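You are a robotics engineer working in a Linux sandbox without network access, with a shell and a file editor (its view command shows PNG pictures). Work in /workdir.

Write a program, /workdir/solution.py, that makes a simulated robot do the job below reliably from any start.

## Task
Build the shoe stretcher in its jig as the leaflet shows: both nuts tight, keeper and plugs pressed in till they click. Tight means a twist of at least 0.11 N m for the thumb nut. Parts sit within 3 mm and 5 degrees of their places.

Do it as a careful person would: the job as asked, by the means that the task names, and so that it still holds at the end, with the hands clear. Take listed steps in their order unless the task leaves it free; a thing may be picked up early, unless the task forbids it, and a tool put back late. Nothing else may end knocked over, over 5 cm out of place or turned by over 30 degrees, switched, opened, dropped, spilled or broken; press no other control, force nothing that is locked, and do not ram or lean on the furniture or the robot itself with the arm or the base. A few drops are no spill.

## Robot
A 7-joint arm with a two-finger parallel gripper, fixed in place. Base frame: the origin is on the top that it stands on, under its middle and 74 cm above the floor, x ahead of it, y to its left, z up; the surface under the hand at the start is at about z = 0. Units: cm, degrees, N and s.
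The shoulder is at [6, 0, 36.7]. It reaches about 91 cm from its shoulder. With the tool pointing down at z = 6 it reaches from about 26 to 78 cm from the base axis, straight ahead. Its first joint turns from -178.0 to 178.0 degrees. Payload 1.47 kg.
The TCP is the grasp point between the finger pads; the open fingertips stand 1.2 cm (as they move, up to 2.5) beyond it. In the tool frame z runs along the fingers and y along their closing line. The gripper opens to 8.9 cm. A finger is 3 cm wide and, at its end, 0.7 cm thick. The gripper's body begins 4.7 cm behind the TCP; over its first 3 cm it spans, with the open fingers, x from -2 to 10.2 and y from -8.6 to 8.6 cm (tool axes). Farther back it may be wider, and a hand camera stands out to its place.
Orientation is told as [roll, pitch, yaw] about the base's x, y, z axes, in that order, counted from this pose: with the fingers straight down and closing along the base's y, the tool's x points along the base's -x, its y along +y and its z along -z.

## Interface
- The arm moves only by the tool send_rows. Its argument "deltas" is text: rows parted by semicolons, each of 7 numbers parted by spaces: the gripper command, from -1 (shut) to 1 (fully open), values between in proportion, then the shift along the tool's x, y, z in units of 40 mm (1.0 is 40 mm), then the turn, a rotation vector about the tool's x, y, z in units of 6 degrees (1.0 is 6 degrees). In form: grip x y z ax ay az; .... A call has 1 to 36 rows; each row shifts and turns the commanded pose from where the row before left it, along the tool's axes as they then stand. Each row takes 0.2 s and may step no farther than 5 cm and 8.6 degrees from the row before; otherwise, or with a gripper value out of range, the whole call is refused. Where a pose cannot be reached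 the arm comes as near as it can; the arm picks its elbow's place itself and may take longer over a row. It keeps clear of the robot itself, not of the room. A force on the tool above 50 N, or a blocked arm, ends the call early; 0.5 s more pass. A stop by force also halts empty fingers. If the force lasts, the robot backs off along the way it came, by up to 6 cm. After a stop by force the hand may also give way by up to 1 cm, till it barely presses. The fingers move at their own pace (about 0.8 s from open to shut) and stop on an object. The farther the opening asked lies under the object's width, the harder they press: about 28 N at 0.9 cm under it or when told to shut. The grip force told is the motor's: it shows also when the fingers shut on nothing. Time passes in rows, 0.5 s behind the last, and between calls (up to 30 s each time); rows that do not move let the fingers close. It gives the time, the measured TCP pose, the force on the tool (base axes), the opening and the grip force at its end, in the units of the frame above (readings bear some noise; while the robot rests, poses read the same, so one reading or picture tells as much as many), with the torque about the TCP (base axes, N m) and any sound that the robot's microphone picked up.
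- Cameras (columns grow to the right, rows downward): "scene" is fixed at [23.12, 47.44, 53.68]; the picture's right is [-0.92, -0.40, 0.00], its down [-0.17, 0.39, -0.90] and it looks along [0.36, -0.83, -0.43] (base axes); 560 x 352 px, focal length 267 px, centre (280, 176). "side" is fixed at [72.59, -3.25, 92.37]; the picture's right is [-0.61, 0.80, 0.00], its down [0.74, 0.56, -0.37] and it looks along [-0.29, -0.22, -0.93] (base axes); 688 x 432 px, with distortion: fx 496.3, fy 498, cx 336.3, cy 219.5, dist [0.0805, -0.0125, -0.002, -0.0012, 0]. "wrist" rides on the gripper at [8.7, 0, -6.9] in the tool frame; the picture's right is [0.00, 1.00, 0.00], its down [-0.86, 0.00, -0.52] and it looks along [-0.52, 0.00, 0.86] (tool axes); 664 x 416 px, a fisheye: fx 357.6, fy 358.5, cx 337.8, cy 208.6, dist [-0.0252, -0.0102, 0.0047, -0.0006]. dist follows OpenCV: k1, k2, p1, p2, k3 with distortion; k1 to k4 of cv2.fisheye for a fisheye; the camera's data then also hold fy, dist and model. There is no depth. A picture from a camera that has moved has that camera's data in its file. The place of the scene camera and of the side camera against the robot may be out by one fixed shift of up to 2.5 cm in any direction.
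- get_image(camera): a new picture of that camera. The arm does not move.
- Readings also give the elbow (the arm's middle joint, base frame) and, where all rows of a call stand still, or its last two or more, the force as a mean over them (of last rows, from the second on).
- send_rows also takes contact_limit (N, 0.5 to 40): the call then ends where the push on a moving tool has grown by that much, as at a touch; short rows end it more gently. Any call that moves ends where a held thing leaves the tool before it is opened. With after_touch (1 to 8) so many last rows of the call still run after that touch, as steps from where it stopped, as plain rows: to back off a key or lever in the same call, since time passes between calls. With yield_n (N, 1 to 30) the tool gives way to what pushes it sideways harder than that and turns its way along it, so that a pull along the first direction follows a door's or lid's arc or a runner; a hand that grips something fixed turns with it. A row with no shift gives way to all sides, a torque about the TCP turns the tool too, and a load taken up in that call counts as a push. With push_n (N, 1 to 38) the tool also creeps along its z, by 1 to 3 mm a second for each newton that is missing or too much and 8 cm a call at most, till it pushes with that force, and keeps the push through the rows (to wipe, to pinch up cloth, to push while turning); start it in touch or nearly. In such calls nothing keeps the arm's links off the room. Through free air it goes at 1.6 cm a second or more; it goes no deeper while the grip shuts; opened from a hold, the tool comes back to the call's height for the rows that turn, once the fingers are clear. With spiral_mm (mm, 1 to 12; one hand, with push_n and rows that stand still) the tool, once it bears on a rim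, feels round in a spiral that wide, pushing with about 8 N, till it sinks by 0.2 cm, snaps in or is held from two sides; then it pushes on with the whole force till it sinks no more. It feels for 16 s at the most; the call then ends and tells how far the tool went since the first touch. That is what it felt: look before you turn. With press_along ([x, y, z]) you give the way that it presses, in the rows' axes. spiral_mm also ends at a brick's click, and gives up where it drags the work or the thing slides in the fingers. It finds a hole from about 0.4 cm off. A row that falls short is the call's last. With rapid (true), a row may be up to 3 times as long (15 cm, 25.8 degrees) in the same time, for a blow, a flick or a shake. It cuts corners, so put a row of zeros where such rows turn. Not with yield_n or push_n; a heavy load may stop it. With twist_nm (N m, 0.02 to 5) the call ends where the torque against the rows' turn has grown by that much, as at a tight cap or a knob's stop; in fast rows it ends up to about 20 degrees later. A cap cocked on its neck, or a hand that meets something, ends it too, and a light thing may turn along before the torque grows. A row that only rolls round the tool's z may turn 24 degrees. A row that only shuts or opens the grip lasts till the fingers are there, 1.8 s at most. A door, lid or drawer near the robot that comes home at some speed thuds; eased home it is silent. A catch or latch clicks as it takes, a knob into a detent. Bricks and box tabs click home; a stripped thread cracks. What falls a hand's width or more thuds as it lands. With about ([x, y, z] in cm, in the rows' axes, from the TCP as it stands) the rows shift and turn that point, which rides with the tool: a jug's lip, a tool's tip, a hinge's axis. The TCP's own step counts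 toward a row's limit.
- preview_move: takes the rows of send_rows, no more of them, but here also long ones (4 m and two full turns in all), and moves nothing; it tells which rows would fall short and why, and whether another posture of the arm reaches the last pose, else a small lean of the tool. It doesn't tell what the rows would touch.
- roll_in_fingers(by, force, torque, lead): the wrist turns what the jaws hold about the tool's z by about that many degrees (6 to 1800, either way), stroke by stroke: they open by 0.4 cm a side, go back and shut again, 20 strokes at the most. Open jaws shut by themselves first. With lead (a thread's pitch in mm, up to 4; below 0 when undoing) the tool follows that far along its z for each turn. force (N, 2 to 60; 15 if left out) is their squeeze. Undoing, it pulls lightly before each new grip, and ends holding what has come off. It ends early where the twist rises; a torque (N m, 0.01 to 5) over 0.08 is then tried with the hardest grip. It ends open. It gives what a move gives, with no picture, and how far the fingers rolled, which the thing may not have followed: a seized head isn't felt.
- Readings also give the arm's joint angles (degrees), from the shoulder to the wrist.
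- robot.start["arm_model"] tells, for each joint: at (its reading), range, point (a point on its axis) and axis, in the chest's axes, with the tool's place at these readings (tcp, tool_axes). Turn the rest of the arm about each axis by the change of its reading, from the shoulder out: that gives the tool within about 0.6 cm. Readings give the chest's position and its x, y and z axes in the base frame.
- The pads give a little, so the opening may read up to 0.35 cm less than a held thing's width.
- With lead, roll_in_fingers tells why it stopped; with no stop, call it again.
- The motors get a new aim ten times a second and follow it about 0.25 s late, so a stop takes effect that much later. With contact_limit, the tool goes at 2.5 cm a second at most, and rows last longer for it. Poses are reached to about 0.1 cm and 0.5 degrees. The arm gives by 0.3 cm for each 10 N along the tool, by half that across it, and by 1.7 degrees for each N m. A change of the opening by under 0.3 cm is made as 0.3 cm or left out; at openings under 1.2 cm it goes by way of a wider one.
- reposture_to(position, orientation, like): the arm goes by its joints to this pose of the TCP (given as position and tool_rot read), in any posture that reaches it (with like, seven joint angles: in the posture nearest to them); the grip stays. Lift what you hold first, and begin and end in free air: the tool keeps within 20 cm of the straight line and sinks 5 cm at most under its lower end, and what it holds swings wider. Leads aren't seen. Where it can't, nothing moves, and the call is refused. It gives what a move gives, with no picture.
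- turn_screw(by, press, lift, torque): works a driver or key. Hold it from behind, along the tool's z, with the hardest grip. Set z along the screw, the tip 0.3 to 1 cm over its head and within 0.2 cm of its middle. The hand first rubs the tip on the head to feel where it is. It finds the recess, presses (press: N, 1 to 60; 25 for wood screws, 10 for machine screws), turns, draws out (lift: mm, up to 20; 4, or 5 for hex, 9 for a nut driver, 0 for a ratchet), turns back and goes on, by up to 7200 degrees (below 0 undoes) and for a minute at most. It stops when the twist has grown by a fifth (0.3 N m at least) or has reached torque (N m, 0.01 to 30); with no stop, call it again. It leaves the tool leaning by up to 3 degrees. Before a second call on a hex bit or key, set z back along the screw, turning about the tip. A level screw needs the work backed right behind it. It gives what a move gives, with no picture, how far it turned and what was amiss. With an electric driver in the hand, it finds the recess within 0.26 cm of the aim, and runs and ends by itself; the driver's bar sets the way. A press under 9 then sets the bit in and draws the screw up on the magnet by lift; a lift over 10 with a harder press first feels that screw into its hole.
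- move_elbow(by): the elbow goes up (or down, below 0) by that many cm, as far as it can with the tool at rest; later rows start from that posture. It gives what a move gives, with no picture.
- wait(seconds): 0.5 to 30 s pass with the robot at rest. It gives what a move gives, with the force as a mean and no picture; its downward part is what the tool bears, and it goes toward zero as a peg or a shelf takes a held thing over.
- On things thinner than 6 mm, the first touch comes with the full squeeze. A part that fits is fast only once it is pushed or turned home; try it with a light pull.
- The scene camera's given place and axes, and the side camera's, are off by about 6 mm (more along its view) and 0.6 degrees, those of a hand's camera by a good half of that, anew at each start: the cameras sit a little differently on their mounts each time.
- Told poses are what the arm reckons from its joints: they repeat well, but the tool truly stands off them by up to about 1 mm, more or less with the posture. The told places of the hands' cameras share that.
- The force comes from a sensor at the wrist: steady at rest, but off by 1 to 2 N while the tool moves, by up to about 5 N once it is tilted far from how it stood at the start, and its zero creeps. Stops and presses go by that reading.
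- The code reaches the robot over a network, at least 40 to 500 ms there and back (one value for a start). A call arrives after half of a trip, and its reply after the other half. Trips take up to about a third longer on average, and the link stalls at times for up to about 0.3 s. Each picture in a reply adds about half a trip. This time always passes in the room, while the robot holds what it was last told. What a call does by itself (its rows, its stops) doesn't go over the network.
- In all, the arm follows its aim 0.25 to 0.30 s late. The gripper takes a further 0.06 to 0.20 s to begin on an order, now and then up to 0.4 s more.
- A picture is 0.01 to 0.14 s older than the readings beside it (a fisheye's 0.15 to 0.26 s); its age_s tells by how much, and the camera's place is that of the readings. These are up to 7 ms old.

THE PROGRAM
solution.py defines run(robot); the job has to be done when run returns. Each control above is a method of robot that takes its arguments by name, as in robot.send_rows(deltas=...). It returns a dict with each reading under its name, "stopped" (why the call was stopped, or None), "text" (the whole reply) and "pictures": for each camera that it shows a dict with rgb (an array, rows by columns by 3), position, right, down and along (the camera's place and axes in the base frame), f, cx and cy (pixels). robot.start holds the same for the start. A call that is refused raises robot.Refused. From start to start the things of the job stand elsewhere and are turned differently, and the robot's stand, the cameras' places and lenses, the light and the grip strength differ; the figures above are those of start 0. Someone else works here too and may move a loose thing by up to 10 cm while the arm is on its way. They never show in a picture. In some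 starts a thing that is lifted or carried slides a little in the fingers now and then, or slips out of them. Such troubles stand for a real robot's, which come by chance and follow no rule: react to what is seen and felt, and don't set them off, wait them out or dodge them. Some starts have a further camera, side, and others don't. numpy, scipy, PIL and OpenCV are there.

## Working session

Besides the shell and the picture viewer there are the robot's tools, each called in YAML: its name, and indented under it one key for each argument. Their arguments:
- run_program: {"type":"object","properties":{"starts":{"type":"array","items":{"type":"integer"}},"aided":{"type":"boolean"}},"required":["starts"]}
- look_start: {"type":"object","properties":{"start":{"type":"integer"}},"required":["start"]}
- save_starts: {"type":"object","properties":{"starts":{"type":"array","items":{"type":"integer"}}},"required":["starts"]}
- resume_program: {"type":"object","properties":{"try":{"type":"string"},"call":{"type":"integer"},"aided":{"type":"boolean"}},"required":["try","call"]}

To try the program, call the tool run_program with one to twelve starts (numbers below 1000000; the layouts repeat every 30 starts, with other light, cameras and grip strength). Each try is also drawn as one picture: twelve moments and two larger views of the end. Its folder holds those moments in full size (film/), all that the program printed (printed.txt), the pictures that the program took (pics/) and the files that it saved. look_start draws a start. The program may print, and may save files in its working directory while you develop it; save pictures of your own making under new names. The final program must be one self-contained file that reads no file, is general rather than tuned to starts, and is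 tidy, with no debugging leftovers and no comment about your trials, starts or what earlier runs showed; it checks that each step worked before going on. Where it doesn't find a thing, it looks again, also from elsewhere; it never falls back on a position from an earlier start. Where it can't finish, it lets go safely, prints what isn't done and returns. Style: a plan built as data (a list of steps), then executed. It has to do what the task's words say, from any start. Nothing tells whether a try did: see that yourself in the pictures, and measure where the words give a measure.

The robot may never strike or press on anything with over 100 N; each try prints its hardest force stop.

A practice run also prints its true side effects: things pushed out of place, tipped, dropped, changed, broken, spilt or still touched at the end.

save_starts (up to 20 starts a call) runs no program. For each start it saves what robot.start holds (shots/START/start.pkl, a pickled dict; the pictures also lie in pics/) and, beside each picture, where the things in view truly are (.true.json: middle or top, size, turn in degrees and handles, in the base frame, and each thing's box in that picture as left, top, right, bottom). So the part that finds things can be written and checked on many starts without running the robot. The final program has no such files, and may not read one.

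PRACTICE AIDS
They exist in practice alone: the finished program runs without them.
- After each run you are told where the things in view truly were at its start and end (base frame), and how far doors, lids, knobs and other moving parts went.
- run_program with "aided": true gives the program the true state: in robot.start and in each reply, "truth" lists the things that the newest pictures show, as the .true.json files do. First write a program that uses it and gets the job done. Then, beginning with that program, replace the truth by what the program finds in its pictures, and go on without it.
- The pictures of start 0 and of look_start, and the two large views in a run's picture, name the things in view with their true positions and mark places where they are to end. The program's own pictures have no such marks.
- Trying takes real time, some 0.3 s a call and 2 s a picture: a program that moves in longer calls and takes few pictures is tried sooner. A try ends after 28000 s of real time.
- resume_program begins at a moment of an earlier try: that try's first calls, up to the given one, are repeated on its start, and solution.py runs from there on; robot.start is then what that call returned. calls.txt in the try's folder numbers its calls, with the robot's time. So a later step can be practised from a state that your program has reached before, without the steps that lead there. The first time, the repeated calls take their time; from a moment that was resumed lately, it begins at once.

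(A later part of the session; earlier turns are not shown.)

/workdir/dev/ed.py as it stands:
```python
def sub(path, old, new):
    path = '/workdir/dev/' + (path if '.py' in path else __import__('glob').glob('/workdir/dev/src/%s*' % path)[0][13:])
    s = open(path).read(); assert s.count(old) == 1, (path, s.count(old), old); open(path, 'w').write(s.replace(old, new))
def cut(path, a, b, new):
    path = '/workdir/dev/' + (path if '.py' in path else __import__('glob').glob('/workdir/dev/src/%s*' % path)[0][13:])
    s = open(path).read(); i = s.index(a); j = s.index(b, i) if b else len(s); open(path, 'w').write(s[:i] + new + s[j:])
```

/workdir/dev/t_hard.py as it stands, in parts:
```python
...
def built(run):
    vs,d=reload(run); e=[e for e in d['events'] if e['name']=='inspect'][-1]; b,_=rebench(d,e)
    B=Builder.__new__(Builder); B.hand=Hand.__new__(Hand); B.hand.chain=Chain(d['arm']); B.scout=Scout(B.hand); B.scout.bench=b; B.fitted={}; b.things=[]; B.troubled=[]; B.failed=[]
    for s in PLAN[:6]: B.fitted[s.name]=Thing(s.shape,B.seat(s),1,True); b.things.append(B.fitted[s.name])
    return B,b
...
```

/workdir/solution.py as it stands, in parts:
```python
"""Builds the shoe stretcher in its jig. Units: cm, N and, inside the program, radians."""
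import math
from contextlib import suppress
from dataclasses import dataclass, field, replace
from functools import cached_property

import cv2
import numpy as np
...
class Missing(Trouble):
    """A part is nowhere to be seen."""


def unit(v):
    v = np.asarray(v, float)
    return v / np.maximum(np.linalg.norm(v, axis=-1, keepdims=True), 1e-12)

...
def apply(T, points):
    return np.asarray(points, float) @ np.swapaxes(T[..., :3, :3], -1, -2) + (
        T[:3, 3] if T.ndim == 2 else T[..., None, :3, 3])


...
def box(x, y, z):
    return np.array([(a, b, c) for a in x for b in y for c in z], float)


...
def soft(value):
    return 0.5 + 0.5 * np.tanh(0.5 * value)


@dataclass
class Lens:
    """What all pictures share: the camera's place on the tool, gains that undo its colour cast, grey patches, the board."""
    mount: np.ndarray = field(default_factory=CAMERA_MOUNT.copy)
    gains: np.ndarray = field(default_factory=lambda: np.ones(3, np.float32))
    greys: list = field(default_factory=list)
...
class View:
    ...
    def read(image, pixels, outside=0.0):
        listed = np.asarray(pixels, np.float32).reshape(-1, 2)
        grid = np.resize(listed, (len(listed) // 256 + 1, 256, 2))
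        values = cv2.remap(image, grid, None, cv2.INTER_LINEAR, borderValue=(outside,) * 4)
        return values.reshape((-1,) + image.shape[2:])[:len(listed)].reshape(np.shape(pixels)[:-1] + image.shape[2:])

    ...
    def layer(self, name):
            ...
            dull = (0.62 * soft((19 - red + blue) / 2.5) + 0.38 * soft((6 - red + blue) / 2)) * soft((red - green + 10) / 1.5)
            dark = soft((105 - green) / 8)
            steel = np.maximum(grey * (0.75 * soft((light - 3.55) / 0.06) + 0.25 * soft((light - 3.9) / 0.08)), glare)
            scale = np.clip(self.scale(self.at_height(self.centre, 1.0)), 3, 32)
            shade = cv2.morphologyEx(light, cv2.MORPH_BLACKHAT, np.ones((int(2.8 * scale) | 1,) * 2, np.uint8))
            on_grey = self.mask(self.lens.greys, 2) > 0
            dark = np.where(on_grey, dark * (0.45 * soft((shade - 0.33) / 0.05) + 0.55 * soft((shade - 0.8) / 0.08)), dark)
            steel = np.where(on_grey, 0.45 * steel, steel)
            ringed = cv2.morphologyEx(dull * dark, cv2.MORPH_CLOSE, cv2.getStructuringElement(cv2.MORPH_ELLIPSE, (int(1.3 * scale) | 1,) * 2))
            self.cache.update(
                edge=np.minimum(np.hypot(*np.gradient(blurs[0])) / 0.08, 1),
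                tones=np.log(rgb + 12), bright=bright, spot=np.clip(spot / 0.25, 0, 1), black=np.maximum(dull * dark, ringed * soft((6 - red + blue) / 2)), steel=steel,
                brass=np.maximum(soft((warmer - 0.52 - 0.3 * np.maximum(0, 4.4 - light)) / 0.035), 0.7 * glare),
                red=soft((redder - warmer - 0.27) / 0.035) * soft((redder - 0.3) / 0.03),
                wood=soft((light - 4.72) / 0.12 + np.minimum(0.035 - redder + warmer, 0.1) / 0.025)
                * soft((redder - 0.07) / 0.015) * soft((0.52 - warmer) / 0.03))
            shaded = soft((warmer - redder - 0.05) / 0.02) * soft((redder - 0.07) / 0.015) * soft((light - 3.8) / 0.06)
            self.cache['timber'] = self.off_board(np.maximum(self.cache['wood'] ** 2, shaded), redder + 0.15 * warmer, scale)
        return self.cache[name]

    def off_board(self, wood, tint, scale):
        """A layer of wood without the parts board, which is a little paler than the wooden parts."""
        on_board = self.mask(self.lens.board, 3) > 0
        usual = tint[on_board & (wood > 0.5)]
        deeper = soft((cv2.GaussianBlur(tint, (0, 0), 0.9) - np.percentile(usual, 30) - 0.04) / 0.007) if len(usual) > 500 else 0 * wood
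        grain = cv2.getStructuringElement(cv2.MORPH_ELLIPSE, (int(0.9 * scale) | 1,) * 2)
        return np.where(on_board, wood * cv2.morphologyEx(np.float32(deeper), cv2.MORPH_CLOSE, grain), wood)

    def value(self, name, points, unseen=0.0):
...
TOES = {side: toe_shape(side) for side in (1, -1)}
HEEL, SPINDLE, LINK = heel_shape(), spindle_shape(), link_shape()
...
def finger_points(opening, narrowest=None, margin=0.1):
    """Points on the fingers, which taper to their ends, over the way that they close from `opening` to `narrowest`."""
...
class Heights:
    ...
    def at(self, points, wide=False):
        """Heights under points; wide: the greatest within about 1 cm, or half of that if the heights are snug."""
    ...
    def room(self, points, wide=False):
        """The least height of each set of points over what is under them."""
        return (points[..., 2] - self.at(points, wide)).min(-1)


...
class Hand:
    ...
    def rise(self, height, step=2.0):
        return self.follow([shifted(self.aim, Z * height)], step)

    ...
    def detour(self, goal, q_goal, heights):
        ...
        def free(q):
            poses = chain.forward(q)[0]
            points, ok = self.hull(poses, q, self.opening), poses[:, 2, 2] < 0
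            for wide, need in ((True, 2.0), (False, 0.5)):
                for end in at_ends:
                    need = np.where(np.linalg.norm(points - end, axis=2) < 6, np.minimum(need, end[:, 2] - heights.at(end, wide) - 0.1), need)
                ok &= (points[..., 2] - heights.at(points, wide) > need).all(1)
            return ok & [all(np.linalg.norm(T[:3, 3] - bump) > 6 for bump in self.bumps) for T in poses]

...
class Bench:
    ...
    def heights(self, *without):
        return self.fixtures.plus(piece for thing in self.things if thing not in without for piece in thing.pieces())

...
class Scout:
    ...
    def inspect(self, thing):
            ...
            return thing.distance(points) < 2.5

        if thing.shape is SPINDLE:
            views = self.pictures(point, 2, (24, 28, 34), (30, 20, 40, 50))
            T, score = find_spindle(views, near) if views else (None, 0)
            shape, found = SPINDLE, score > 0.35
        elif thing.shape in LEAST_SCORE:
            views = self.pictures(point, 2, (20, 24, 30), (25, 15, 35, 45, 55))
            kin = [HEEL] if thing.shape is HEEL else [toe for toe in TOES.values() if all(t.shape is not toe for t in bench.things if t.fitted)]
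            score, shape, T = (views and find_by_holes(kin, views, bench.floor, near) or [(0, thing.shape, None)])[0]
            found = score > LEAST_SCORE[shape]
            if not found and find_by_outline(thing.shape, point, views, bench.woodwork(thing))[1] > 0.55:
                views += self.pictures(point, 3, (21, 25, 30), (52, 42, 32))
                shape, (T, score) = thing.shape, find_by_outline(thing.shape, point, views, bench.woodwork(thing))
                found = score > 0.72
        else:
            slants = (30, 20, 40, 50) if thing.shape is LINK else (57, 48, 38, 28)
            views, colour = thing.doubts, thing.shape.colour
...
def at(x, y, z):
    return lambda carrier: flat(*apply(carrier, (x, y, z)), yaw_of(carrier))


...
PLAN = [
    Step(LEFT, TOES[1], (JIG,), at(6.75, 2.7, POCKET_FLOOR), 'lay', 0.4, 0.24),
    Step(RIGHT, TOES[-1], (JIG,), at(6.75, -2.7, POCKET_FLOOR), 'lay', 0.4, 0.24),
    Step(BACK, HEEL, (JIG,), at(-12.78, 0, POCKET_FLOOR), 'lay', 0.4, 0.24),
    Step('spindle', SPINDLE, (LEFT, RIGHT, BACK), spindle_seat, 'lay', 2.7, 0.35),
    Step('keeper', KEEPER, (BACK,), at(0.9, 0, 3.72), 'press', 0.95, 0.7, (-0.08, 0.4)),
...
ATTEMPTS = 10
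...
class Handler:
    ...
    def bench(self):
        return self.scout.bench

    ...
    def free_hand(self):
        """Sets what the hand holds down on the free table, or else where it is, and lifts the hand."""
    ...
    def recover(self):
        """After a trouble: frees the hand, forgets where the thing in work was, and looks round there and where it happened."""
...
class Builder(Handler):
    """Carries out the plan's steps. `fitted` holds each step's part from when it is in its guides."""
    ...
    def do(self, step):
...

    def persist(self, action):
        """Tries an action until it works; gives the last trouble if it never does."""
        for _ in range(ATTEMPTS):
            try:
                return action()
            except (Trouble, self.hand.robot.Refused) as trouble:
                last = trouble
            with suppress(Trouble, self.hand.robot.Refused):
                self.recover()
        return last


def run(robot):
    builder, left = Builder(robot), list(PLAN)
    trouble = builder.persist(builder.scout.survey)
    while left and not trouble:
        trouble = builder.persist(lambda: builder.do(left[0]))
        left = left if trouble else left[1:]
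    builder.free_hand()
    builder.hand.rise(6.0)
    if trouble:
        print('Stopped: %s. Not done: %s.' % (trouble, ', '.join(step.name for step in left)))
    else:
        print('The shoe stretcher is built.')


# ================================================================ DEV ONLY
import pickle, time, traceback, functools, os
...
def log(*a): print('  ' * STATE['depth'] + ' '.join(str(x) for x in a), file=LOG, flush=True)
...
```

```bash
cd /workdir/dev; cat src/35_shapes.py src/40_space.py src/60_grasp.py
```

```text
# ---------------------------------------------------------------- the things' shapes

@dataclass
class Grip:
    """A place to pinch a thing. The jaws close along `across`, or in any direction square to `around`.

    The fingertips reach one of `depths` beyond the centre. A `rough` grip only serves to shift the thing.
    """
    centre: tuple
    width: float
    pieces: tuple
    across: np.ndarray = None
    around: np.ndarray = None
    depths: tuple = (0.6, 0.4, 0.25)
    rough: float = 0.0


@dataclass(eq=False)
class Shape:
    """Convex pieces with the colour that outlines them, dark holes that face up, and points of known colour.

    `rests` are the tilts at which it may be found lying, `lays` those at which it is best let go on the way to upright:
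    degrees about its y, or else rotation vectors. Wooden pieces have no colour.
    """
    name: str
    pieces: list
    centre: tuple
    holes: np.ndarray = field(default_factory=lambda: np.zeros((0, 3)))
    samples: list = field(default_factory=list)
    grips: list = field(default_factory=list)
    creases: list = field(default_factory=list)
    rests: tuple = (0,)
    lays: tuple = (0,)
    round: bool = False
    alike: list = field(default_factory=lambda: [np.eye(4)])

    def __post_init__(self):
        self.centre, self.holes = np.array(self.centre, float), np.array(self.holes, float)
        self.points = np.concatenate([piece for piece, _ in self.pieces])
        self.size = np.linalg.norm(self.points - self.centre, axis=1).max()
        self.colour = self.pieces[0][1]

    @cached_property
    def outlined(self):
        """The same shape, with its wood as a colour."""
        return self if self.colour else replace(self, pieces=[(piece, colour or 'timber') for piece, colour in self.pieces])

    @cached_property
    def faces(self):
        """The face planes of each piece."""
        return [np.unique(ConvexHull(piece).equations.round(4), axis=0) for piece, _ in self.pieces]


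def tipped(tilt):
    return turn(rad(tilt * Y if np.isscalar(tilt) else tilt))


HALF_TURNS = [np.eye(4), flat(0, 0, 0, np.pi)]


def lying(*levels, count=16):
    """A round piece about the x axis, from (radius, x) pairs."""
    return turned(*levels, count=count)[:, [2, 0, 1]]


def toe_shape(side):
    """A toe half; its rounded side faces side * y."""
    def section(x, top):
        width = np.interp(x, [-8.25, 0.5, 2.1, 3.7, 4.7, 5.7, 6.75, 7.45, 8.25], [2.6, 3.55, 3.6, 3.47, 3.29, 2.95, 2.35, 1.66, 0.4])
        return [(x, side * (y - 1.8), z) for y, z in
                [(0, 0), (width, 0), (width, top - 1.2), (0.88 * width, top - 0.35), (0.62 * width, top), (0, top)]]

    def loft(*stations):
        return np.concatenate([section(x, top) for x, top in stations]), None

    profile = [(-8.25, 0), (-8.25, 2.6), (-4.75, 2.6), (-4.75, 4.0), (-1.35, 4.0), (0.75, 2.6), (6.95, 2.6), (8.25, 1.8), (8.25, 0)]
    mirror = np.array([1, side, 1])
    stud = np.array([5.55, -0.5, 0]) * mirror
    top = np.r_[box((-7.6, -5.4), (-1.3, -0.2), [2.6]), box((-4.1, -1.9), (-1.3, 0), [4.0]), box((1.2, 3.4, 4.6), (-1.3, 0.6), [2.6])]
    return Shape('toe half', [loft((-8.25, 2.6), (0.5, 2.6), (2.1, 2.6), (3.7, 2.6), (4.7, 2.6), (5.7, 2.6), (6.95, 2.6), (8.25, 1.8)),
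                              loft((-4.75, 4.0), (-1.35, 4.0), (0.75, 2.6)),
                              (turned((0.21, 2.6), (0.21, 4.3), count=8, at=stud), 'steel')],
                 (-0.7, -0.2 * side, 1.5), np.array([(-3.03, -0.49, 4.07), (-6.43, -0.59, 2.67), (2.17, -0.1, 2.67)]) * mirror,
                 [(top * mirror, 'wood', 1.0)],
                 [Grip((2.0, 0, 1.25), 3.6, (0, 1), across=Y),
                  Grip((-2.6, -0.15 * side, 1.6), 3.3, (0, 1), across=Y, rough=0.3),
                  Grip((-6.0, -0.35 * side, 1.3), 3.0, (0, 1), across=Y, rough=1.5),
                  Grip(stud + Z * 3.6, 0.42, (2,), around=Z, rough=3.0)]
                 + [Grip((x, y * side, 1.4), width, (0, 1), across=turn(X * rad(roll)) @ Y, rough=4 + abs(roll) / 5)
                    for x, y, width in ((-6.0, -0.35, 3.25), (2.0, 0, 3.85)) for roll in (-20, -10, 10, 20)]
                 + [Grip((x, y * side, top / 2), top, (0, 1), across=Z, depths=(0.8, 0.5), rough=0.1 * abs(x + 1))
                    for x, top, outer in ((-3.0, 4.0, 0.3), (2.9, 2.6, 0.5), (-6.6, 2.6, 0.1)) for y in (outer, -1.2)],
                 creases=[np.array([(x, -1.8 * side, z) for x, z in profile])],
                 rests=[X * roll for roll in (0, 90, -90, 180)], lays=[X * side * roll for roll in (0, 37, -39, 128, -132)])


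def heel_shape():
    back = ring(2.7, 0, 24)[6:19]
    top = box((-1.3, -0.2, 2.1), (-1.9, -1.1, 1.1, 1.9), [4.5])
    sole = np.r_[back, [(2.7, -2.7, 0), (2.7, 2.7, 0)]]
    cheek = np.r_[back[:6], [(-2.64, 0.56, 0), (2.7, 0.56, 0), (2.7, 2.7, 0)]] + Z * 4.55
    front = np.array([(2.7, side * y, z) for side in (1, -1) for y, z in [(2.7, 0), (2.7, 4.55), (0.56, 4.55), (0.56, 2.8)][::side]])
    slot = box([-2.64], (-0.56, 0.56), (2.8, 4.55))[[0, 1, 3, 2]]
    return Shape('heel block', [(prism(sole, 0, 4.55), None)], (0.3, 0, 2.2),
                 [(0.9, 1.6, 4.57), (0.9, -1.6, 4.57)],
                 [(top, 'wood', 1.2), (box((3.3, 3.8), (-2, -1, 1, 2), [4.5]), 'wood', -0.3),
                  (box((-1.5, -0.5, 0.5, 1.5), [0], [4.5]), 'spot', 0.3)],
                 [Grip((1.0, 0, 3.0), 5.4, (0,), across=Y, depths=(1.2, 0.4)),
                  Grip((0, 0, 2.2), 5.4, (0,), across=X, depths=(1.0, 0.4)),
                  Grip((-0.4, 0, 2.6), 5.4, (0,), across=Y, depths=(0.8, 0.4), rough=2.0)]
                 + [Grip((0, y, 2.6), 5.4, (0,), across=X, depths=(0.8, 0.4), rough=3.0) for y in (-0.8, 0.8)],
                 creases=[sole, cheek, cheek * (1, -1, 1), front, slot], rests=(0, 90, 180, 90 * X, -90 * X), lays=(0, 90, 90 * X, -90 * X))


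def spindle_shape():
    yoke = np.array([(8.0, -0.85), (9.25, -2.9), (10.8, -2.9), (10.8, 2.9), (9.25, 2.9), (8.0, 0.85)])
    cuts = np.r_[np.linspace(-7.7, 0.3, 5), np.linspace(1.4, 8.0, 5)]
    rod = [(lying((0.41, a), (0.41, b), count=12), 'steel') for a, b in zip(cuts, cuts[1:]) if b != 1.4]
    pins = [(turned((0.27, -0.6), (0.27, -1.2), (0.17, -1.45), count=8, at=(9.9, y)), None) for y in (-2.1, 2.1)]
    return Shape('spindle', [(lying((0.95, -10.8), (1.25, -10.5), (1.25, -8.6), (0.7, -7.7)), 'red'),
                             (lying((1.48, 0.35), (1.48, 1.35), count=20), 'brass'), (prism(yoke, 0.6, 0.6), 'steel'),
                             (prism(yoke, -0.6, 0.55), None)] + rod + pins, (0.85, 0, 0),
                 samples=[(box([-9.4], [0], [0]), 'red', 1.0), (box([0.85], (-0.9, 0, 0.9), [0]), 'brass', 1.5),
                          (box((-6, -4, -2, 3, 5, 7), [0], [0]), 'steel', 1.0), (box((9.3, 10.3), (-2.2, -1, 1, 2.2), [0.6]), 'steel', 1.0)],
                 grips=[Grip((x, 0, 0), 1.0, tuple(range(4, 12)), around=X, depths=(0.9, 0.5), rough=max(0, -0.3 * x))
                        for x in (3.3, 4.8, -1.7, -3.5, -5.3)])


def link_shape():
    end = ring(0.9, 0, 20)[:11]
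    outline = np.r_[end + 2.2 * Y, -end - 2.2 * Y]
    return Shape('toe link', [(prism(outline, 0.3, 0.4), 'steel'), (prism(outline, 0, 0.3), None)], (0, 0, 0.2),
                 [(0, 2.2, 0.36), (0, -2.2, 0.36)], alike=HALF_TURNS,
                 grips=[Grip((0, 0, 0.2), 1.8, (0, 1), across=X, depths=(0.45, 0.3, 0.06, -0.1)),
                        Grip((0, 0, 0.2), 6.2, (0, 1), across=Y, depths=(0.45, 0.3, 0.06, -0.1), rough=1.0)])


TOES = {side: toe_shape(side) for side in (1, -1)}
HEEL, SPINDLE, LINK = heel_shape(), spindle_shape(), link_shape()
KEEPER = Shape('keeper', [(box((-0.88, 0.88), (-2.26, 2.26), (0.94, 1.63)), 'brass')]
               + [(turned((0.27, 0.94), (0.27, 0.25), (0.12, 0), count=10, at=(0, y)), 'brass') for y in (-1.6, 1.6)],
               (0, 0, 1.25), creases=[box((-0.88, 0.88), (-2.26, 2.26), [z])[[0, 1, 3, 2]] for z in (0.94, 1.63)],
               rests=(0, 53, 90, 180), lays=(0, 53, 90, 100, 108), alike=HALF_TURNS,
               grips=[Grip((0, 0, 1.28), 1.8, (0, 1, 2), across=X, depths=(0.5, 0.35, 0.22, 0, -0.15)),
                      Grip((0, 0, 1.28), 4.6, (0, 1, 2), across=Y, depths=(0.5, 0.35, 0.22, 0, -0.15))])
NUT = Shape('thumb nut', [(turned((0.76, 0), (0.85, 0.09), (0.85, 0.91), (0.76, 1.0)), 'brass')], (0, 0, 0.5), [(0, 0, 1.0)],
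            creases=[ring(r, z, 20) for r in (0.8, 0.27) for z in (0, 1.0)], rests=(0, 90), lays=(0, 20, 40), round=True,
            alike=[np.eye(4), pose(Z, DOWN)], grips=[Grip((0, 0, 0.5), 1.7, (0,), around=Z, depths=(0.3, 0.15, 0.55, 0, -0.15))])
PLUG = Shape('plug', [(turned((0.93, 0.93), (0.92, 1.66), (0.66, 1.9), (0.05, 2.0)), 'black'),
                      (turned((0.28, 0.93), (0.28, 0.3), (0.15, 0), count=10), 'black')], (0, 0, 1.35),
             creases=[ring(0.93, 0.93, 20), ring(0.92, 1.66, 20)], rests=(0, 51, 93, 143, 171, 180), lays=(51, 0, 91, 100), round=True,
             grips=[Grip((0, 0, 1.3), 1.86, (0, 1), around=Z, depths=(0.5, 0.3, 0.18, 0, -0.15))])
SPACER, KNURLED_NUT, SLEEVE = (Shape(name, [(turned((radius, 0), (radius, top)), colour)], (0, 0, top / 2), round=True)
                               for name, radius, top, colour in [('spacer', 1.35, 1.35, 'brass'), ('knurled nut', 1.7, 1.4, 'black'),
                                                                 ('sleeve', 2.8, 5.0, 'red')])
BOARD = Shape('parts board', [(box((-21.75, 21.75), (-6.75, 6.75), (0.75, 0.8)), 'wood')]
              + [(box(x, y, (0.8, top)), None) for x, y, top in [
                  ((-19.35, -2.15), (3.8, 5.6), 2.1), ((-11.25, -9.25), (-4.7, -1.7), 2.55), ((0.65, 2.75), (-4.4, -2.0), 2.4),
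                  ((8.1, 9.4), (-1.15, 1.7), 1.7), ((17.9, 19.25), (-2.05, 2.65), 2.1)]], (0, 0, 0.8),
              [(x, 4.72, 2.15) for x in (-18.55, -13.35, -8.15, -2.95)] + [(18.6, y, 2.15) for y in (-1.27, 1.93)],
              [(np.r_[box(np.arange(-21, 22, 3), (-6.1, 6.1), [0.8]), box((-21, 21), np.arange(-6, 7), [0.8])], 'wood', 1.0),
               (np.r_[box(np.arange(-21, 22, 3), (-7.6, 7.4), [0.8]), box((-22.6, 22.6), np.arange(-6, 7), [0.8])], 'wood', -1.0)])
LEAN = turn(X * rad(63))
LEAFLET = Shape('leaflet', [(box((-21, 21), (0, 9), [0]) @ LEAN.T, 'steel')], (0, 0, 0), samples=[
    (np.r_[box(np.arange(-20, 21, 2), [0.6], [0]), box((-20.4, 20.4), np.arange(1, 9), [0])] @ LEAN.T, 'steel', 1.0),
    (np.r_[box(np.arange(-20, 21, 2), [-0.6], [0]), box((-21.8, 21.8), np.arange(1, 9), [0])] @ LEAN.T, 'steel', -1.0)])


# ---------------------------------------------------------------- free space

def filled(corners, step):
    """Points on the edges and faces of a box given by its 8 corners, in the order of box()."""
    c = corners.reshape(2, 2, 2, 3)
    counts = [max(2, math.ceil(np.linalg.norm(e - c[0, 0, 0]) / step) + 1) for e in (c[1, 0, 0], c[0, 1, 0], c[0, 0, 1])]
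    share = np.stack(np.meshgrid(*(np.linspace(0, 1, n) for n in counts), indexing='ij'), -1).reshape(-1, 3)
    share = share[((share == 0) | (share == 1)).any(1)]
    weights = np.stack([1 - share, share], -1)
    return np.einsum('ni,nj,nk,ijkd->nd', weights[:, 0], weights[:, 1], weights[:, 2], c)


def finger_points(opening, narrowest=None, margin=0.1):
    """Points on the fingers, which taper to their ends, over the way that they close from `opening` to `narrowest`."""
    inner = (opening if narrowest is None else narrowest) / 2
    half, tip = opening / 2, max(tip_depth(opening), tip_depth(2 * inner))
    across, outer = (-1.5 - margin, 1.5 + margin), half + 0.7 + margin
    end = box(across, (inner, outer), (tip, tip - 1.5))
    end[[3, 7], 1] += 0.3
    points = np.r_[filled(end, 0.4), filled(box(across, (inner, outer + 0.6), (tip - 1.5, tip - 4.0)), 0.8)]
    return np.r_[points, points * (1, -1, 1)]


def body_points(opening):
    """Points on the fingers' links, the gripper's body and the camera."""
    half, tip = opening / 2, tip_depth(opening)
    return np.concatenate([filled(box((-1.6, 1.6), (-half - 2.2, half + 2.2), (tip - 4.0, tip - 5.6)), 1.6),
                           filled(box((-2, 2), (-half - 4.2, half + 4.2), (tip - 5.9, -8.0)), 1.8),
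                           filled(box((6.8, 10.4), (-2.2, 2.2), (-4.7, -10.0)), 1.8),
                           filled(box((3.0, 9.0), (-1.2, 1.2), (-8.5, -13.0)), 1.8),
                           filled(box((-3.0, 3.0), (-6.0, 6.0), (-8.0, -11.0)), 2.0)]
                          + [ring(4.8, z, 14) for z in np.arange(-11, -26, -2.5)])


BOWL = np.r_[ring(1.0, 0, 12), ring(0.87, -0.5, 10), ring(0.5, -0.87, 6), [-Z]]


def link_points(points):
    """Points on the undersides of the forearm and the wrist, from the joints' points of many postures."""
    elbow, wrist, head = points[:, 3], points[:, 5], points[:, 6]
    balls = [(elbow + (wrist - elbow) * s, 7.5) for s in np.linspace(0, 1, 6)] + [((wrist + head) / 2, 6.0)]
    return np.concatenate([centre[:, None] + radius * BOWL for centre, radius in balls], 1)


class Heights:
    """The height of whatever stands at each spot of the bench."""

    CORNER, CELL, SHAPE = np.array([-40.0, -90.0]), 0.125, (1440, 1200)

    def __init__(self, floor=0.0, cells=None, snug=False):
        self.cells = np.full(self.SHAPE, floor, np.float32) if cells is None else cells
        self.snug, self.coarse = snug, None

    def plus(self, pieces):
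        heights = Heights(cells=self.cells.copy(), snug=self.snug)
        for piece in pieces:
            heights.add(piece)
        return heights

    def add(self, points, top=None, sunk=False):
        """Enters a convex piece, as high as its highest point; sunk: a hollow with its floor at `top`."""
        hull = cv2.convexHull(np.float32((points[:, :2] - self.CORNER) / self.CELL))[:, 0]
        low = np.clip(np.floor(hull.min(0)).astype(int), 0, self.SHAPE[::-1])
        high = np.clip(np.ceil(hull.max(0)).astype(int) + 1, 0, self.SHAPE[::-1])
        patch = self.cells[low[1]:high[1], low[0]:high[0]]
        if patch.size:
            mask = np.zeros(patch.shape, np.uint8)
            cv2.fillConvexPoly(mask, np.int32((hull - low) * 16), 1, shift=4)
            top = points[:, 2].max() if top is None else top
            patch[mask > 0] = top if sunk else np.maximum(patch[mask > 0], top)
        self.coarse = None

    def at(self, points, wide=False):
        """Heights under points; wide: the greatest within about 1 cm, or half of that if the heights are snug."""
        cells, size = self.cells, self.CELL
        if wide:
            if self.coarse is None:
                self.coarse = np.ascontiguousarray(cv2.dilate(cells, np.ones((7, 7) if self.snug else (13, 13)))[::4, ::4])
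            cells, size = self.coarse, 4 * size
        index = np.rint((points[..., :2] - self.CORNER) / size).astype(int)
        return cells[np.clip(index[..., 1], 0, cells.shape[0] - 1), np.clip(index[..., 0], 0, cells.shape[1] - 1)]

    def room(self, points, wide=False):
        """The least height of each set of points over what is under them."""
< truncated lines 253-278 >
... np.linalg.norm((np.array(nodes) - aim) * SWEEP, axis=1).argmin()
        line = joint_line(nodes[near], aim, rad(2))[:most]
        for part in np.split(line, np.arange(4, len(line), 12)):
            count = np.r_[free(part), False].argmin()
            if count:
                nodes.append(part[count - 1])
                parents.append(near)
                near = len(nodes) - 1
            if count < len(part):
                break
        return nodes[near]

    def branch(tree):
        nodes, parents = tree
        chain = [len(nodes) - 1]
        while parents[chain[-1]] is not None:
            chain.append(parents[chain[-1]])
        return [nodes[k] for k in chain]

    for count in range(1200):
        first, second = trees[count % 2], trees[1 - count % 2]
        aim = np.clip(dice.choice(first[0]) + dice.normal(0, 0.5, 7) / SWEEP, *POSTURES)
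        tip = grow(first, aim, 28)
        if tip is first[0][-1] and np.allclose(grow(second, tip, None), tip):
            nodes, way = branch(trees[0])[::-1] + branch(trees[1]), [ends[0]]
            while len(nodes) > 1:
                far = next(k for k in range(len(nodes) - 1, 0, -1) if k == 1 or free(joint_line(nodes[0], nodes[k], rad(2))).all())
                way, nodes = way + list(joint_line(nodes[0], nodes[far], rad(3))), nodes[far:]
            return np.array(way[1:])
    return None


def robot_stand():
    """The raised plate that carries the arm, its pedestal, the arm's own column, and the post behind it with its flange."""
    return [box(*PLATE), ring(10.0, 7.3, 24, (6, 0)), ring(6.5, 22.0, 16, (6, 0)), ring(3.0, 44.0, 12, (6, 0)),
            ring(3.0, 90.0, 12, (-10, 17)), ring(4.5, 11.5, 12, (-10, 17))]


def under_plate(points, margin=0.8):
    """Whether any of the points lies under the raised plate, or nearly."""
    low, high = np.array(PLATE).T
    return ((points[:, :2] > low[:2] - margin) & (points[:, :2] < high[:2] + margin) & (points[:, 2:] < low[2])).all(1).any()


def leaflet_steps(T):
    """Boxes that cover a leaning leaflet and its stand."""
    return [apply(T, box((-21.2, 21.2), (y - 0.15, 20), [min(27, 2 * y + 0.5)])) for y in np.arange(0, 14, 0.25)]


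# In the jig's frame: the wall behind the bench, and the things of the next job.
WALL = box((-150, 150), (43.5, 150), [200])
NEXT_JOB = [box((44.5, 95), (-5, 24), [5.5]), box((52, 95), (-8, 24), [18])] + leaflet_steps(flat(65.6, 24.5))


# ---------------------------------------------------------------- choosing a grasp

SLIDES = (0, -0.6, 0.6, -1.15, 1.15)
STEEPEST = rad(71)
TABLE_CORNER = (-50, -35)  # in the jig's frame
HEADINGS = rad(np.arange(0, 360, 15))
NUDGE_WAYS = np.r_[HEADINGS, rad([end + bias for end in (0, 180) for bias in (-2.5, -1.5, -0.7, 0.7, 1.5, 2.5)])]
# The play of each open finger, the margin kept round the fingers, and what such a grasp costs.
PLAYS = ((0.7, 0.1, 0.0), (0.4, 0.1, 0.4), (0.24, 0.1, 1.0), (0.16, 0.1, 2.0), (1.3, 0.1, 2.5), (0.5, -0.03, 3.0), (0.2, -0.03, 4.0))


@dataclass
class Grasp:
    """The tool's poses, postures and openings where it takes a thing and where it lets go."""
    cost: float
    grip: Grip
    pick: np.ndarray
    q_pick: np.ndarray
    opening: float
    put: np.ndarray
    q_put: np.ndarray
    release: float
    drop: float


def pinches(grip, up):
    """Tool poses that take a grip, in the frame of a thing in which `up` is the vertical; and a cost for each."""
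    if grip.around is None:
        closings = np.array([grip.across, -grip.across])
    else:
        level = np.cross(grip.around, up)
        first = unit(level) if np.linalg.norm(level) > 0.03 else Y
        closings = turn(rad(np.arange(0, 360, 15))[:, None] * grip.around) @ first
    closings = closings[abs(closings @ up) < 0.55]
    y = np.repeat(closings, 72, 0)
    pitch = np.tile(rad(np.arange(0, 360, 5)), len(closings))[:, None]
    down = unit(y * y[:, 2:] - Z + 1e-6 * np.cross(y, X))
    z = np.cos(pitch) * down + np.sin(pitch) * np.cross(y, down)
    axes = np.stack([np.cross(y, z), y, z], -1)[z @ up < -0.3]
    offsets = np.array([(slide, 0, depth - tip_depth(grip.width)) for depth in grip.depths for slide in SLIDES])
    costs = np.array([1.2 * abs(slide) + 1.5 * abs(depth - grip.depths[0]) + 12 * max(0.1 - depth, 0) + grip.rough
                      for depth in grip.depths for slide in SLIDES])
    tools = pose(np.array(grip.centre) + offsets @ np.swapaxes(axes, 1, 2), axes[:, None])
    return tools.reshape(-1, 4, 4), np.tile(costs, len(axes))


def lean_cost(ups):
    """From the vertical in the tool's frame: grows as the tool leans, and faster as its closing line leaves the level."""
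    return (np.arccos(np.clip(-ups[..., 2], -1, 1)) / rad(40)) ** 2 + (ups[..., 1] / 0.3) ** 2


def level_costs(poses, holds, width, lean):
    """For each hold: its least lean cost at one of a thing's poses; infinite if it leans too far or dips into the table."""
    rows = np.unique(poses[:, 2].round(3), axis=0)[:, None, None] @ holds
    tips = np.c_[box((-1.5, 1.5), (-width / 2 - 0.7, width / 2 + 0.7), [tip_depth(width)]), np.ones(4)]
    free = ((rows[:, :, 0] @ tips.T).min(-1) > 0.12) & (rows[:, :, 0, 2] < -np.cos(lean))
    return np.where(free, lean_cost(rows[:, :, 0]), np.inf).min(0)


def widest_play(tools, grip, open_heights, shut_heights):
    """For each tool pose: the widest opening at which the fingers are free, and its cost, infinite if there is none."""
    openings, costs = np.zeros(len(tools)), np.full(len(tools), np.inf)
    left = np.flatnonzero(shut_heights.room(apply(tools, finger_points(grip.width + 0.5, grip.width + 0.4, -0.03))) > 0)
    for play, margin, cost in PLAYS:
        opening = max(grip.width + 2 * play, 1.3)
        free = np.minimum(open_heights.room(apply(tools[left], finger_points(opening, None, margin))),
                          shut_heights.room(apply(tools[left], finger_points(opening, grip.width + 0.4 - 3 * margin, margin)))) > margin + 0.03
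        openings[left[free]], costs[left[free]] = opening, cost
        left = left[~free]
    return openings, costs


def arm_cost(chain, tools, width, heights):
    """For each tool pose: the posture, and its cost, infinite where the arm can't take it or meets something."""
    q, reached = chain.solve(tools)
    reached &= chain.solve(shifted(tools, Z * 6.0), q, 8)[1]
    room = np.minimum(heights.room(apply(tools, body_points(width + 1.0)), True),
                      heights.room(link_points(chain.forward(q)[1]), True) - 0.5)
    costs = np.maximum(2 - room, 0) + 2 * np.maximum(abs(q[:, 6]) - rad(140), 0) + 8 * np.maximum(q[:, 3] - rad(155), 0)
    return q, np.where(reached & (room > 0.4), costs, np.inf)


def choose_grasp(chain, heights, thing, goals, rough=False, drop=0.0, lean=STEEPEST, via=()):
    """The best grasp that takes a thing to one of the goal poses, among `heights` that leave the thing out; or None.

    The hand may let go `drop` above the goal and lean by up to `lean` there; it has to be free for the motions `via` from there.
    """
    best, whole = None, heights.plus(thing.pieces())
    for grip in (grip for grip in thing.shape.grips if rough or not grip.rough):
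        holds, costs = pinches(grip, thing.pose[2, :3])
        costs = (costs + 0.6 * level_costs(thing.pose[None], holds, grip.width, STEEPEST)
                 + (0.6 if rough else 2.0) * level_costs(goals, holds, grip.width, lean))
        order, rest = np.argsort(costs)[:np.isfinite(costs).sum()], heights.plus(thing.pieces(grip.pieces))
        for first in range(0, len(order), 150):
            batch = order[first:first + 150]
            if best and costs[batch[0]] > best.cost:
                break
            picks = thing.pose @ holds[batch]
            openings, total = widest_play(picks, grip, whole, rest)
            free = np.flatnonzero(np.isfinite(total))
            if not len(free):
                continue
            q, strain = arm_cost(chain, picks[free], grip.width, whole)
            total = total[free] + costs[batch[free]] + strain
            for k in np.argsort(total):
                if total[k] < (best.cost if best else np.inf):
                    puts = goals @ holds[batch[free[k]]]
                    leaning = lean_cost(puts[:, 2])
                    puts = puts[leaning < leaning.min() + 0.3]
                    releases, extra = widest_play(shifted(puts, Z * drop), grip, heights, heights)
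                    fit_in = np.flatnonzero(np.isfinite(extra))
                    if not len(fit_in):
                        continue
                    q_put, strain = arm_cost(chain, puts[fit_in], grip.width, heights)
                    strain += sum(arm_cost(chain, motion @ puts[fit_in], grip.width, heights)[1] for motion in via)
                    extra = 0.5 * extra[fit_in] + strain + 0.05 * abs(q_put - q[k]).sum(1)
                    m = extra.argmin()
                    if total[k] + extra[m] < (best.cost if best else np.inf):
                        best = Grasp(total[k] + extra[m], grip, picks[free[k]], q[k], openings[free[k]],
                                     puts[fit_in[m]], q_put[m], releases[fit_in[m]], drop)
    return best


def choose_push(chain, heights, point, along):
    """The pose and posture in which the shut fingertips press down on a point, lying along a line if they can; or None."""
    yaw, pitch, roll = (v.ravel() for v in np.meshgrid(HEADINGS, rad([0, -15, 15, -30, 30]), rad([0, -12, 12, -24, 24])))
    axes = hand_axes(yaw, pitch, roll)
    tips = np.c_[1.5 * np.sign(-axes[:, 2, 0].round(3)), 0.7 * np.sign(-axes[:, 2, 1].round(3)), np.full(len(yaw), tip_depth(0))]
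    tools = pose(point - (axes @ tips[..., None])[..., 0], axes)
    q, costs = arm_cost(chain, tools, 0.0, heights)
    costs += 3 * abs(pitch) + 2 * abs(roll) + 0.3 * abs(axes[:, :, 1] @ along) + 0.1 * abs(q[:, 6])
    costs[heights.room(apply(tools, finger_points(0))) < 0.15] = np.inf
    return (tools[costs.argmin()], q[costs.argmin()]) if np.isfinite(costs.min()) else None


def choose_nudge(chain, heights, thing, ahead):
    """How the shut fingertips can slide a hemmed-in small thing into the open: tool pose, posture and shift; or None."""
    body = thing.middle + 0.7 * (apply(thing.pose, thing.shape.points) - thing.middle)
    floor, top = np.percentile(apply(thing.pose, thing.shape.points)[:, 2], (0, 100))
    fingers = finger_points(0, margin=0.05)

    def hemmed(point):
        around = point * (1, 1, 0) + np.r_[ring(1.8, floor + 0.4), ring(2.8, floor + 0.4), ring(5.5, floor + 8)]
        return (around[:, 2] < heights.at(around)).mean()

    pushes = [(3 * hemmed(thing.middle + length * way) + 0.03 * length, length, way)
              for way in turn((ahead + NUDGE_WAYS)[:, None] * Z)[:, :, 0] for length in (3, 5, 8, 12, 16, 20, 25, 32)
              if heights.room(np.concatenate([body + s * way for s in np.arange(0.5, length + 1, 0.5)])) > 0]
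    for cost, length, way in sorted(pushes, key=lambda push: push[0]):
        if cost - 0.03 * length > 3 * hemmed(thing.middle) - 0.4:
            continue
        yaw, pitch, roll = (v.ravel() for v in np.meshgrid(math.atan2(way[1], way[0]) + HEADINGS[::6],
                                                           rad([0, -20, 20, -40, 40]), rad([0, -15, 15, -30, 30, -45, 45])))
        axes = hand_axes(yaw, pitch, roll)
        points = fingers @ np.swapaxes(axes, 1, 2)
        rise = points[..., 2] - points[..., 2].min(1, keepdims=True)
        tips = (points * (rise < 0.6)[..., None]).sum(1) / (rise < 0.6).sum(1)[:, None]
        front = np.where(rise < 2.0, (points - tips[:, None]) @ way, 0).max(1)
        behind = ((thing.middle - body) @ way).max() / 0.7 + 0.4
        tools = pose((thing.middle - tips - (front + behind)[:, None] * way) * (1, 1, 0)
                     + Z * (floor + 0.25 - points[..., 2].min(1, keepdims=True)), axes)
        costs = abs(pitch) + abs(roll) + 0.3 * abs(axes[:, :, 0] @ way)
        offsets = box([0], (0, -0.3, 0.3, -0.6, 0.6), (0, 0.2 * min(top - floor, 1.5))) @ np.array([way, np.cross(Z, way), Z])
        tools = shifted(tools, offsets[:, None]).reshape(-1, 4, 4)
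        shift, costs = (length + 0.4) * way, (costs + np.linalg.norm(offsets, axis=1)[:, None]).ravel()
        for share in np.linspace(0, 1, 2 * length):
            free = heights.room(apply(shifted(tools, share * shift), fingers)) > 0.1
            tools, costs = tools[free], costs[free]
        for share in (1, 0.75, 0.5, 0.25, 0) if len(tools) else ():
            q, strain = arm_cost(chain, shifted(tools, share * shift), -1.0, heights)
            costs += strain / 5
        if np.isfinite(costs).any():
            return tools[costs.argmin()], q[costs.argmin()], shift
    return None


def equivalents(shape, T):
    """All poses in which a shape fills the same place as at T."""
    spins = [flat(0, 0, 0, yaw) for yaw in rad(np.arange(0, 360, 15))] if shape.round else [np.eye(4)]
    return np.array([T @ spin @ flip for spin in spins for flip in shape.alike])


def nearest_like(shape, seat, T):
    """Of the poses in which a shape fills the seat, the one that is turned least from T."""
    poses = [seat @ flip for flip in shape.alike]
    if shape.round:
        poses = [P @ flat(0, 0, 0, yaw_of(inv(P) @ T)) for P in poses]
    return min(poses, key=lambda P: gap(P, T)[1])


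def resting(shape, attitude, yaws):
    """Poses in which a shape rests on the plane z = 0 with its centre over the origin."""
    rotations = turn(yaws[:, None] * Z) @ attitude
    return pose(-(rotations @ shape.centre) * (1, 1, 0) - Z * (shape.points @ attitude[2]).min(), rotations)


def lay_bys(bench, thing, attitude, shoulder):
    """Poses on free stretches of the table, within easy reach, where a thing can wait."""
    heights = bench.heights(thing)
    heights.add(apply(bench.jig, box((-22, 19), (-8, 8), [1])))
    room = Heights(cells=cv2.distanceTransform(np.uint8(heights.cells < 0.05), cv2.DIST_L2, 5) * Heights.CELL)
    edge = thing.shape.size + 3
    spots = box(np.arange(TABLE_CORNER[0] + edge, 42, 2.0), np.arange(TABLE_CORNER[1] + edge, 20, 2.0), [0])
    spots, to_edge = apply(bench.jig, spots), (spots[:, :2] - TABLE_CORNER).min(1)
    radius = np.linalg.norm((spots - shoulder)[:, :2], axis=1)
    usual = (0.12 * np.maximum(abs(radius - 50) - 6, 0) + 0.2 * np.maximum(22 - to_edge, 0)
             + 0.02 * np.linalg.norm(spots - thing.middle, axis=1))
    goals = []
    for T in resting(thing.shape, attitude, rad(np.arange(0, 360, 30))):
        free = room.at(spots[:, None] + apply(T, thing.shape.points[::3])).min(1)
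        costs = np.where((free > 2.0) & (radius > 30) & (radius < 68), usual + 0.35 * np.maximum(7 - free, 0), np.inf)
        order = np.argsort(costs)[:60]
        goals += [shifted(T, spots[k]) for k in order[thinned(spots[order], 6.0)[:3]] if np.isfinite(costs[k])]
    return np.array([like for goal in goals for like in equivalents(thing.shape, goal)])
```

```bash
cd /workdir/dev; python - <<'E'
from ed import *
sub('00', '''"""Builds the shoe stretcher in its jig. Units: cm, N and, inside the program, radians."""
''', '''"""Builds the shoe stretcher in its jig.

PLAN lists the steps. For each, the wrist camera finds the part by fitting its shape to pictures; the hand takes it,
feels it into its guides and lays, presses or screws it home; then the camera checks it. A step that fails is tried anew.
Units: cm, N and, inside the program, radians.
"""
''')
sub('00', '''    """A part is nowhere to be seen."""

''', '''    """A part is nowhere to be seen."""


FAULTS = (Trouble, ValueError, IndexError, cv2.error)  # also a picture or a pose that cannot be made sense of

''')
sub('20', '''            ringed = cv2.morphologyEx(dull * dark, cv2.MORPH_CLOSE, cv2.getStructuringElement(cv2.MORPH_ELLIPSE, (int(1.3 * scale) | 1,) * 2))
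''', '''            ringed = closed(dull * dark, 1.3 * scale)
''')
sub('20', '''                tones=np.log(rgb + 12), bright=bright, spot=np.clip(spot / 0.25, 0, 1), black=np.maximum(dull * dark, ringed * soft((6 - red + blue) / 2)), steel=steel,
''', '''                tones=np.log(rgb + 12), bright=bright, spot=np.clip(spot / 0.25, 0, 1), steel=steel,
                black=np.maximum(dull * dark, ringed * soft((6 - red + blue) / 2)),
''')
sub('20', '''        grain = cv2.getStructuringElement(cv2.MORPH_ELLIPSE, (int(0.9 * scale) | 1,) * 2)
        return np.where(on_board, wood * cv2.morphologyEx(np.float32(deeper), cv2.MORPH_CLOSE, grain), wood)
''', '''        return np.where(on_board, wood * closed(np.float32(deeper), 0.9 * scale), wood)
''')
sub('20', '''    return 0.5 + 0.5 * np.tanh(0.5 * value)

''', '''    return 0.5 + 0.5 * np.tanh(0.5 * value)


def closed(image, width):
    """An image with its dark gaps filled, up to a width in pixels."""
    return cv2.morphologyEx(image, cv2.MORPH_CLOSE, cv2.getStructuringElement(cv2.MORPH_ELLIPSE, (int(width) | 1,) * 2))

''')
sub('35', '''(box((-6, -4, -2, 3, 5, 7), [0], [0]), 'steel', 1.0), (box(''', '''(box((-6, -4, -2, 3, 5, 7), [0], [0]), 'steel', 1.0),
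                          (box(''')
sub('50', '''                    need = np.where(np.linalg.norm(points - end, axis=2) < 6, np.minimum(need, end[:, 2] - heights.at(end, wide) - 0.1), need)
''', '''                    as_at_end = np.minimum(need, end[:, 2] - heights.at(end, wide) - 0.1)
                    need = np.where(np.linalg.norm(points - end, axis=2) < 6, as_at_end, need)
''')
sub('60', '''        free = np.minimum(open_heights.room(apply(tools[left], finger_points(opening, None, margin))),
                          shut_heights.room(apply(tools[left], finger_points(opening, grip.width + 0.4 - 3 * margin, margin)))) > margin + 0.03
''', '''        wide, closing = (apply(tools[left], finger_points(opening, to, margin)) for to in (None, grip.width + 0.4 - 3 * margin))
        free = np.minimum(open_heights.room(wide), shut_heights.room(closing)) > margin + 0.03
''')
sub('70', '''            kin = [HEEL] if thing.shape is HEEL else [toe for toe in TOES.values() if all(t.shape is not toe for t in bench.things if t.fitted)]
''', '''            fitted = [other.shape for other in bench.things if other.fitted]
            kin = [HEEL] if thing.shape is HEEL else [toe for toe in TOES.values() if toe not in fitted]
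''')
cut('80', '    def persist(self, action):', None, '''    def persist(self, action):
        """Tries an action until it works; gives the last trouble if it never does."""
        faults = FAULTS + (self.hand.robot.Refused,)
        for _ in range(ATTEMPTS):
            try:
                return action()
            except faults as trouble:
                last = trouble
            with suppress(*faults):
                self.recover()
        return last


def run(robot):
    builder, left = Builder(robot), list(PLAN)
    trouble = builder.persist(builder.scout.survey)
    while left and not trouble:
        trouble = builder.persist(lambda: builder.do(left[0]))
        left = left if trouble else left[1:]
    with suppress(robot.Refused, *FAULTS):
        builder.free_hand()
        builder.hand.rise(6.0)
    if trouble:
        print('Stopped: %s. Not done: %s.' % (trouble, ', '.join(step.name for step in left)))
    else:
        print('The shoe stretcher is built.')
''')
E
cat src/*.py > ../solution.py; cd ..; python - <<'E'
import importlib.util,re
s=open('solution.py').read()
spec=importlib.util.spec_from_file_location('s','solution.py'); m=importlib.util.module_from_spec(spec)
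import sys; sys.modules['s']=m; spec.loader.exec_module(m)
print(len(s.splitlines()), max(map(len,s.splitlines())), re.findall(r'\bopen\(|truth|pickle|DEV',s), len(m.PLAN))
print([i for i,l in enumerate(s.splitlines()) if l.startswith(('def ','class ','@','# ---')) and i>2 and s.splitlines()[i-1].strip() and not s.splitlines()[i-1].startswith('@')])
E
cd dev; export OMP_NUM_THREADS=1; timeout 280 python t_spot.py src 033 2>&1 | tail -3 | cut -c1-300; cat t_g.py | head -20
```

```text
2500 140 [] 12
[1248]
Counter({'found': 113, 'cpu': 34.74059506200001, 'missed': 6, 'ghost': 2}) []
exec(open('/workdir/dev/t_way.py').read().split("if __name__")[0])
def counts(b,me,chain):
  H=b.heights(me); whole=H.plus(me.pieces())
  for grip in me.shape.grips:
    holds,costs=pinches(grip,me.pose[2,:3]); lc=level_costs(me.pose[None],holds,grip.width,STEEPEST) if len(holds) else np.zeros(0); ok=np.isfinite(lc); picks=me.pose@holds[ok]
    if not len(picks): print(grip.centre,'none'); continue
    q,r=chain.solve(picks); r6=r&chain.solve(shifted(picks,Z*6.0),q,8)[1]
    o,c=widest_play(picks,grip,whole,H.plus(me.pieces(grip.pieces))); q,a=arm_cost(chain,picks,grip.width,whole)
    body=whole.room(apply(picks,body_points(grip.width+1)),True)>.4
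    print(np.round(grip.centre,1),grip.rough,len(picks),'reach',r.sum(),'+6',r6.sum(),'fingers',np.isfinite(c).sum(),'body',body.sum(),'arm',np.isfinite(a).sum(),'all',np.isfinite(a+c).sum(),'leans',np.unique((180-np.degrees(tilt_of(picks[np.isfinite(a)]))).round()))
if __name__=='__main__':
  b,me,views,chain,d=case(sys.argv[1]); print(me.pose[:3,3],np.degrees(yaw_of(me.pose))); counts(b,me,chain)
  show([draw(np.ascontiguousarray(np.uint8(v.rgb)),lambda x:x,v,me.shape,me.pose) for v in views],2,0.7)
```

```bash
cd /workdir/dev; sed -n 1244,1252p ../solution.py; tail -c 200 src/45_find.py | cat -A | tail -4; for f in src/*.py; do echo $f $(tail -n 3 $f | grep -c '^$'); done
```

```text
            near = sorted((view for view in views if view.sees(point)), key=lambda view: -view.scale(point))[:3]
            shape, T, agreed = find_small(shapes, point, near, scene)
            if agreed > 0.4 and all(np.linalg.norm(apply(T, shape.centre) - apply(U, other.centre)) > 1.2 for other, U, _ in found):
                found.append((shape, T, agreed))
    return found
# ---------------------------------------------------------------- moving the hand

GIVE = 0.03  # cm for each N along the tool

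$
            if agreed > 0.4 and all(np.linalg.norm(apply(T, shape.centre) - apply(U, other.centre)) > 1.2 for other, U, _ in found):$
                found.append((shape, T, agreed))$
    return found$
src/00_head.py 2
src/10_arm.py 2
src/20_view.py 2
src/30_jig.py 2
src/35_shapes.py 2
src/40_space.py 2
src/45_find.py 0
src/50_hand.py 2
src/55_bench.py 2
src/60_grasp.py 2
src/70_eye.py 2
src/80_build.py 0
```

```bash
cd /workdir/dev; printf '\n\n' >> src/45_find.py; cat src/*.py > ../solution.py; cd ..; python -c "import ast;ast.parse(open('solution.py').read())"; md5sum solution.py; cp solution.py dev/final_v1.py
```

```text
87df66f0fae424b03325e67184fa3b6f  solution.py
```

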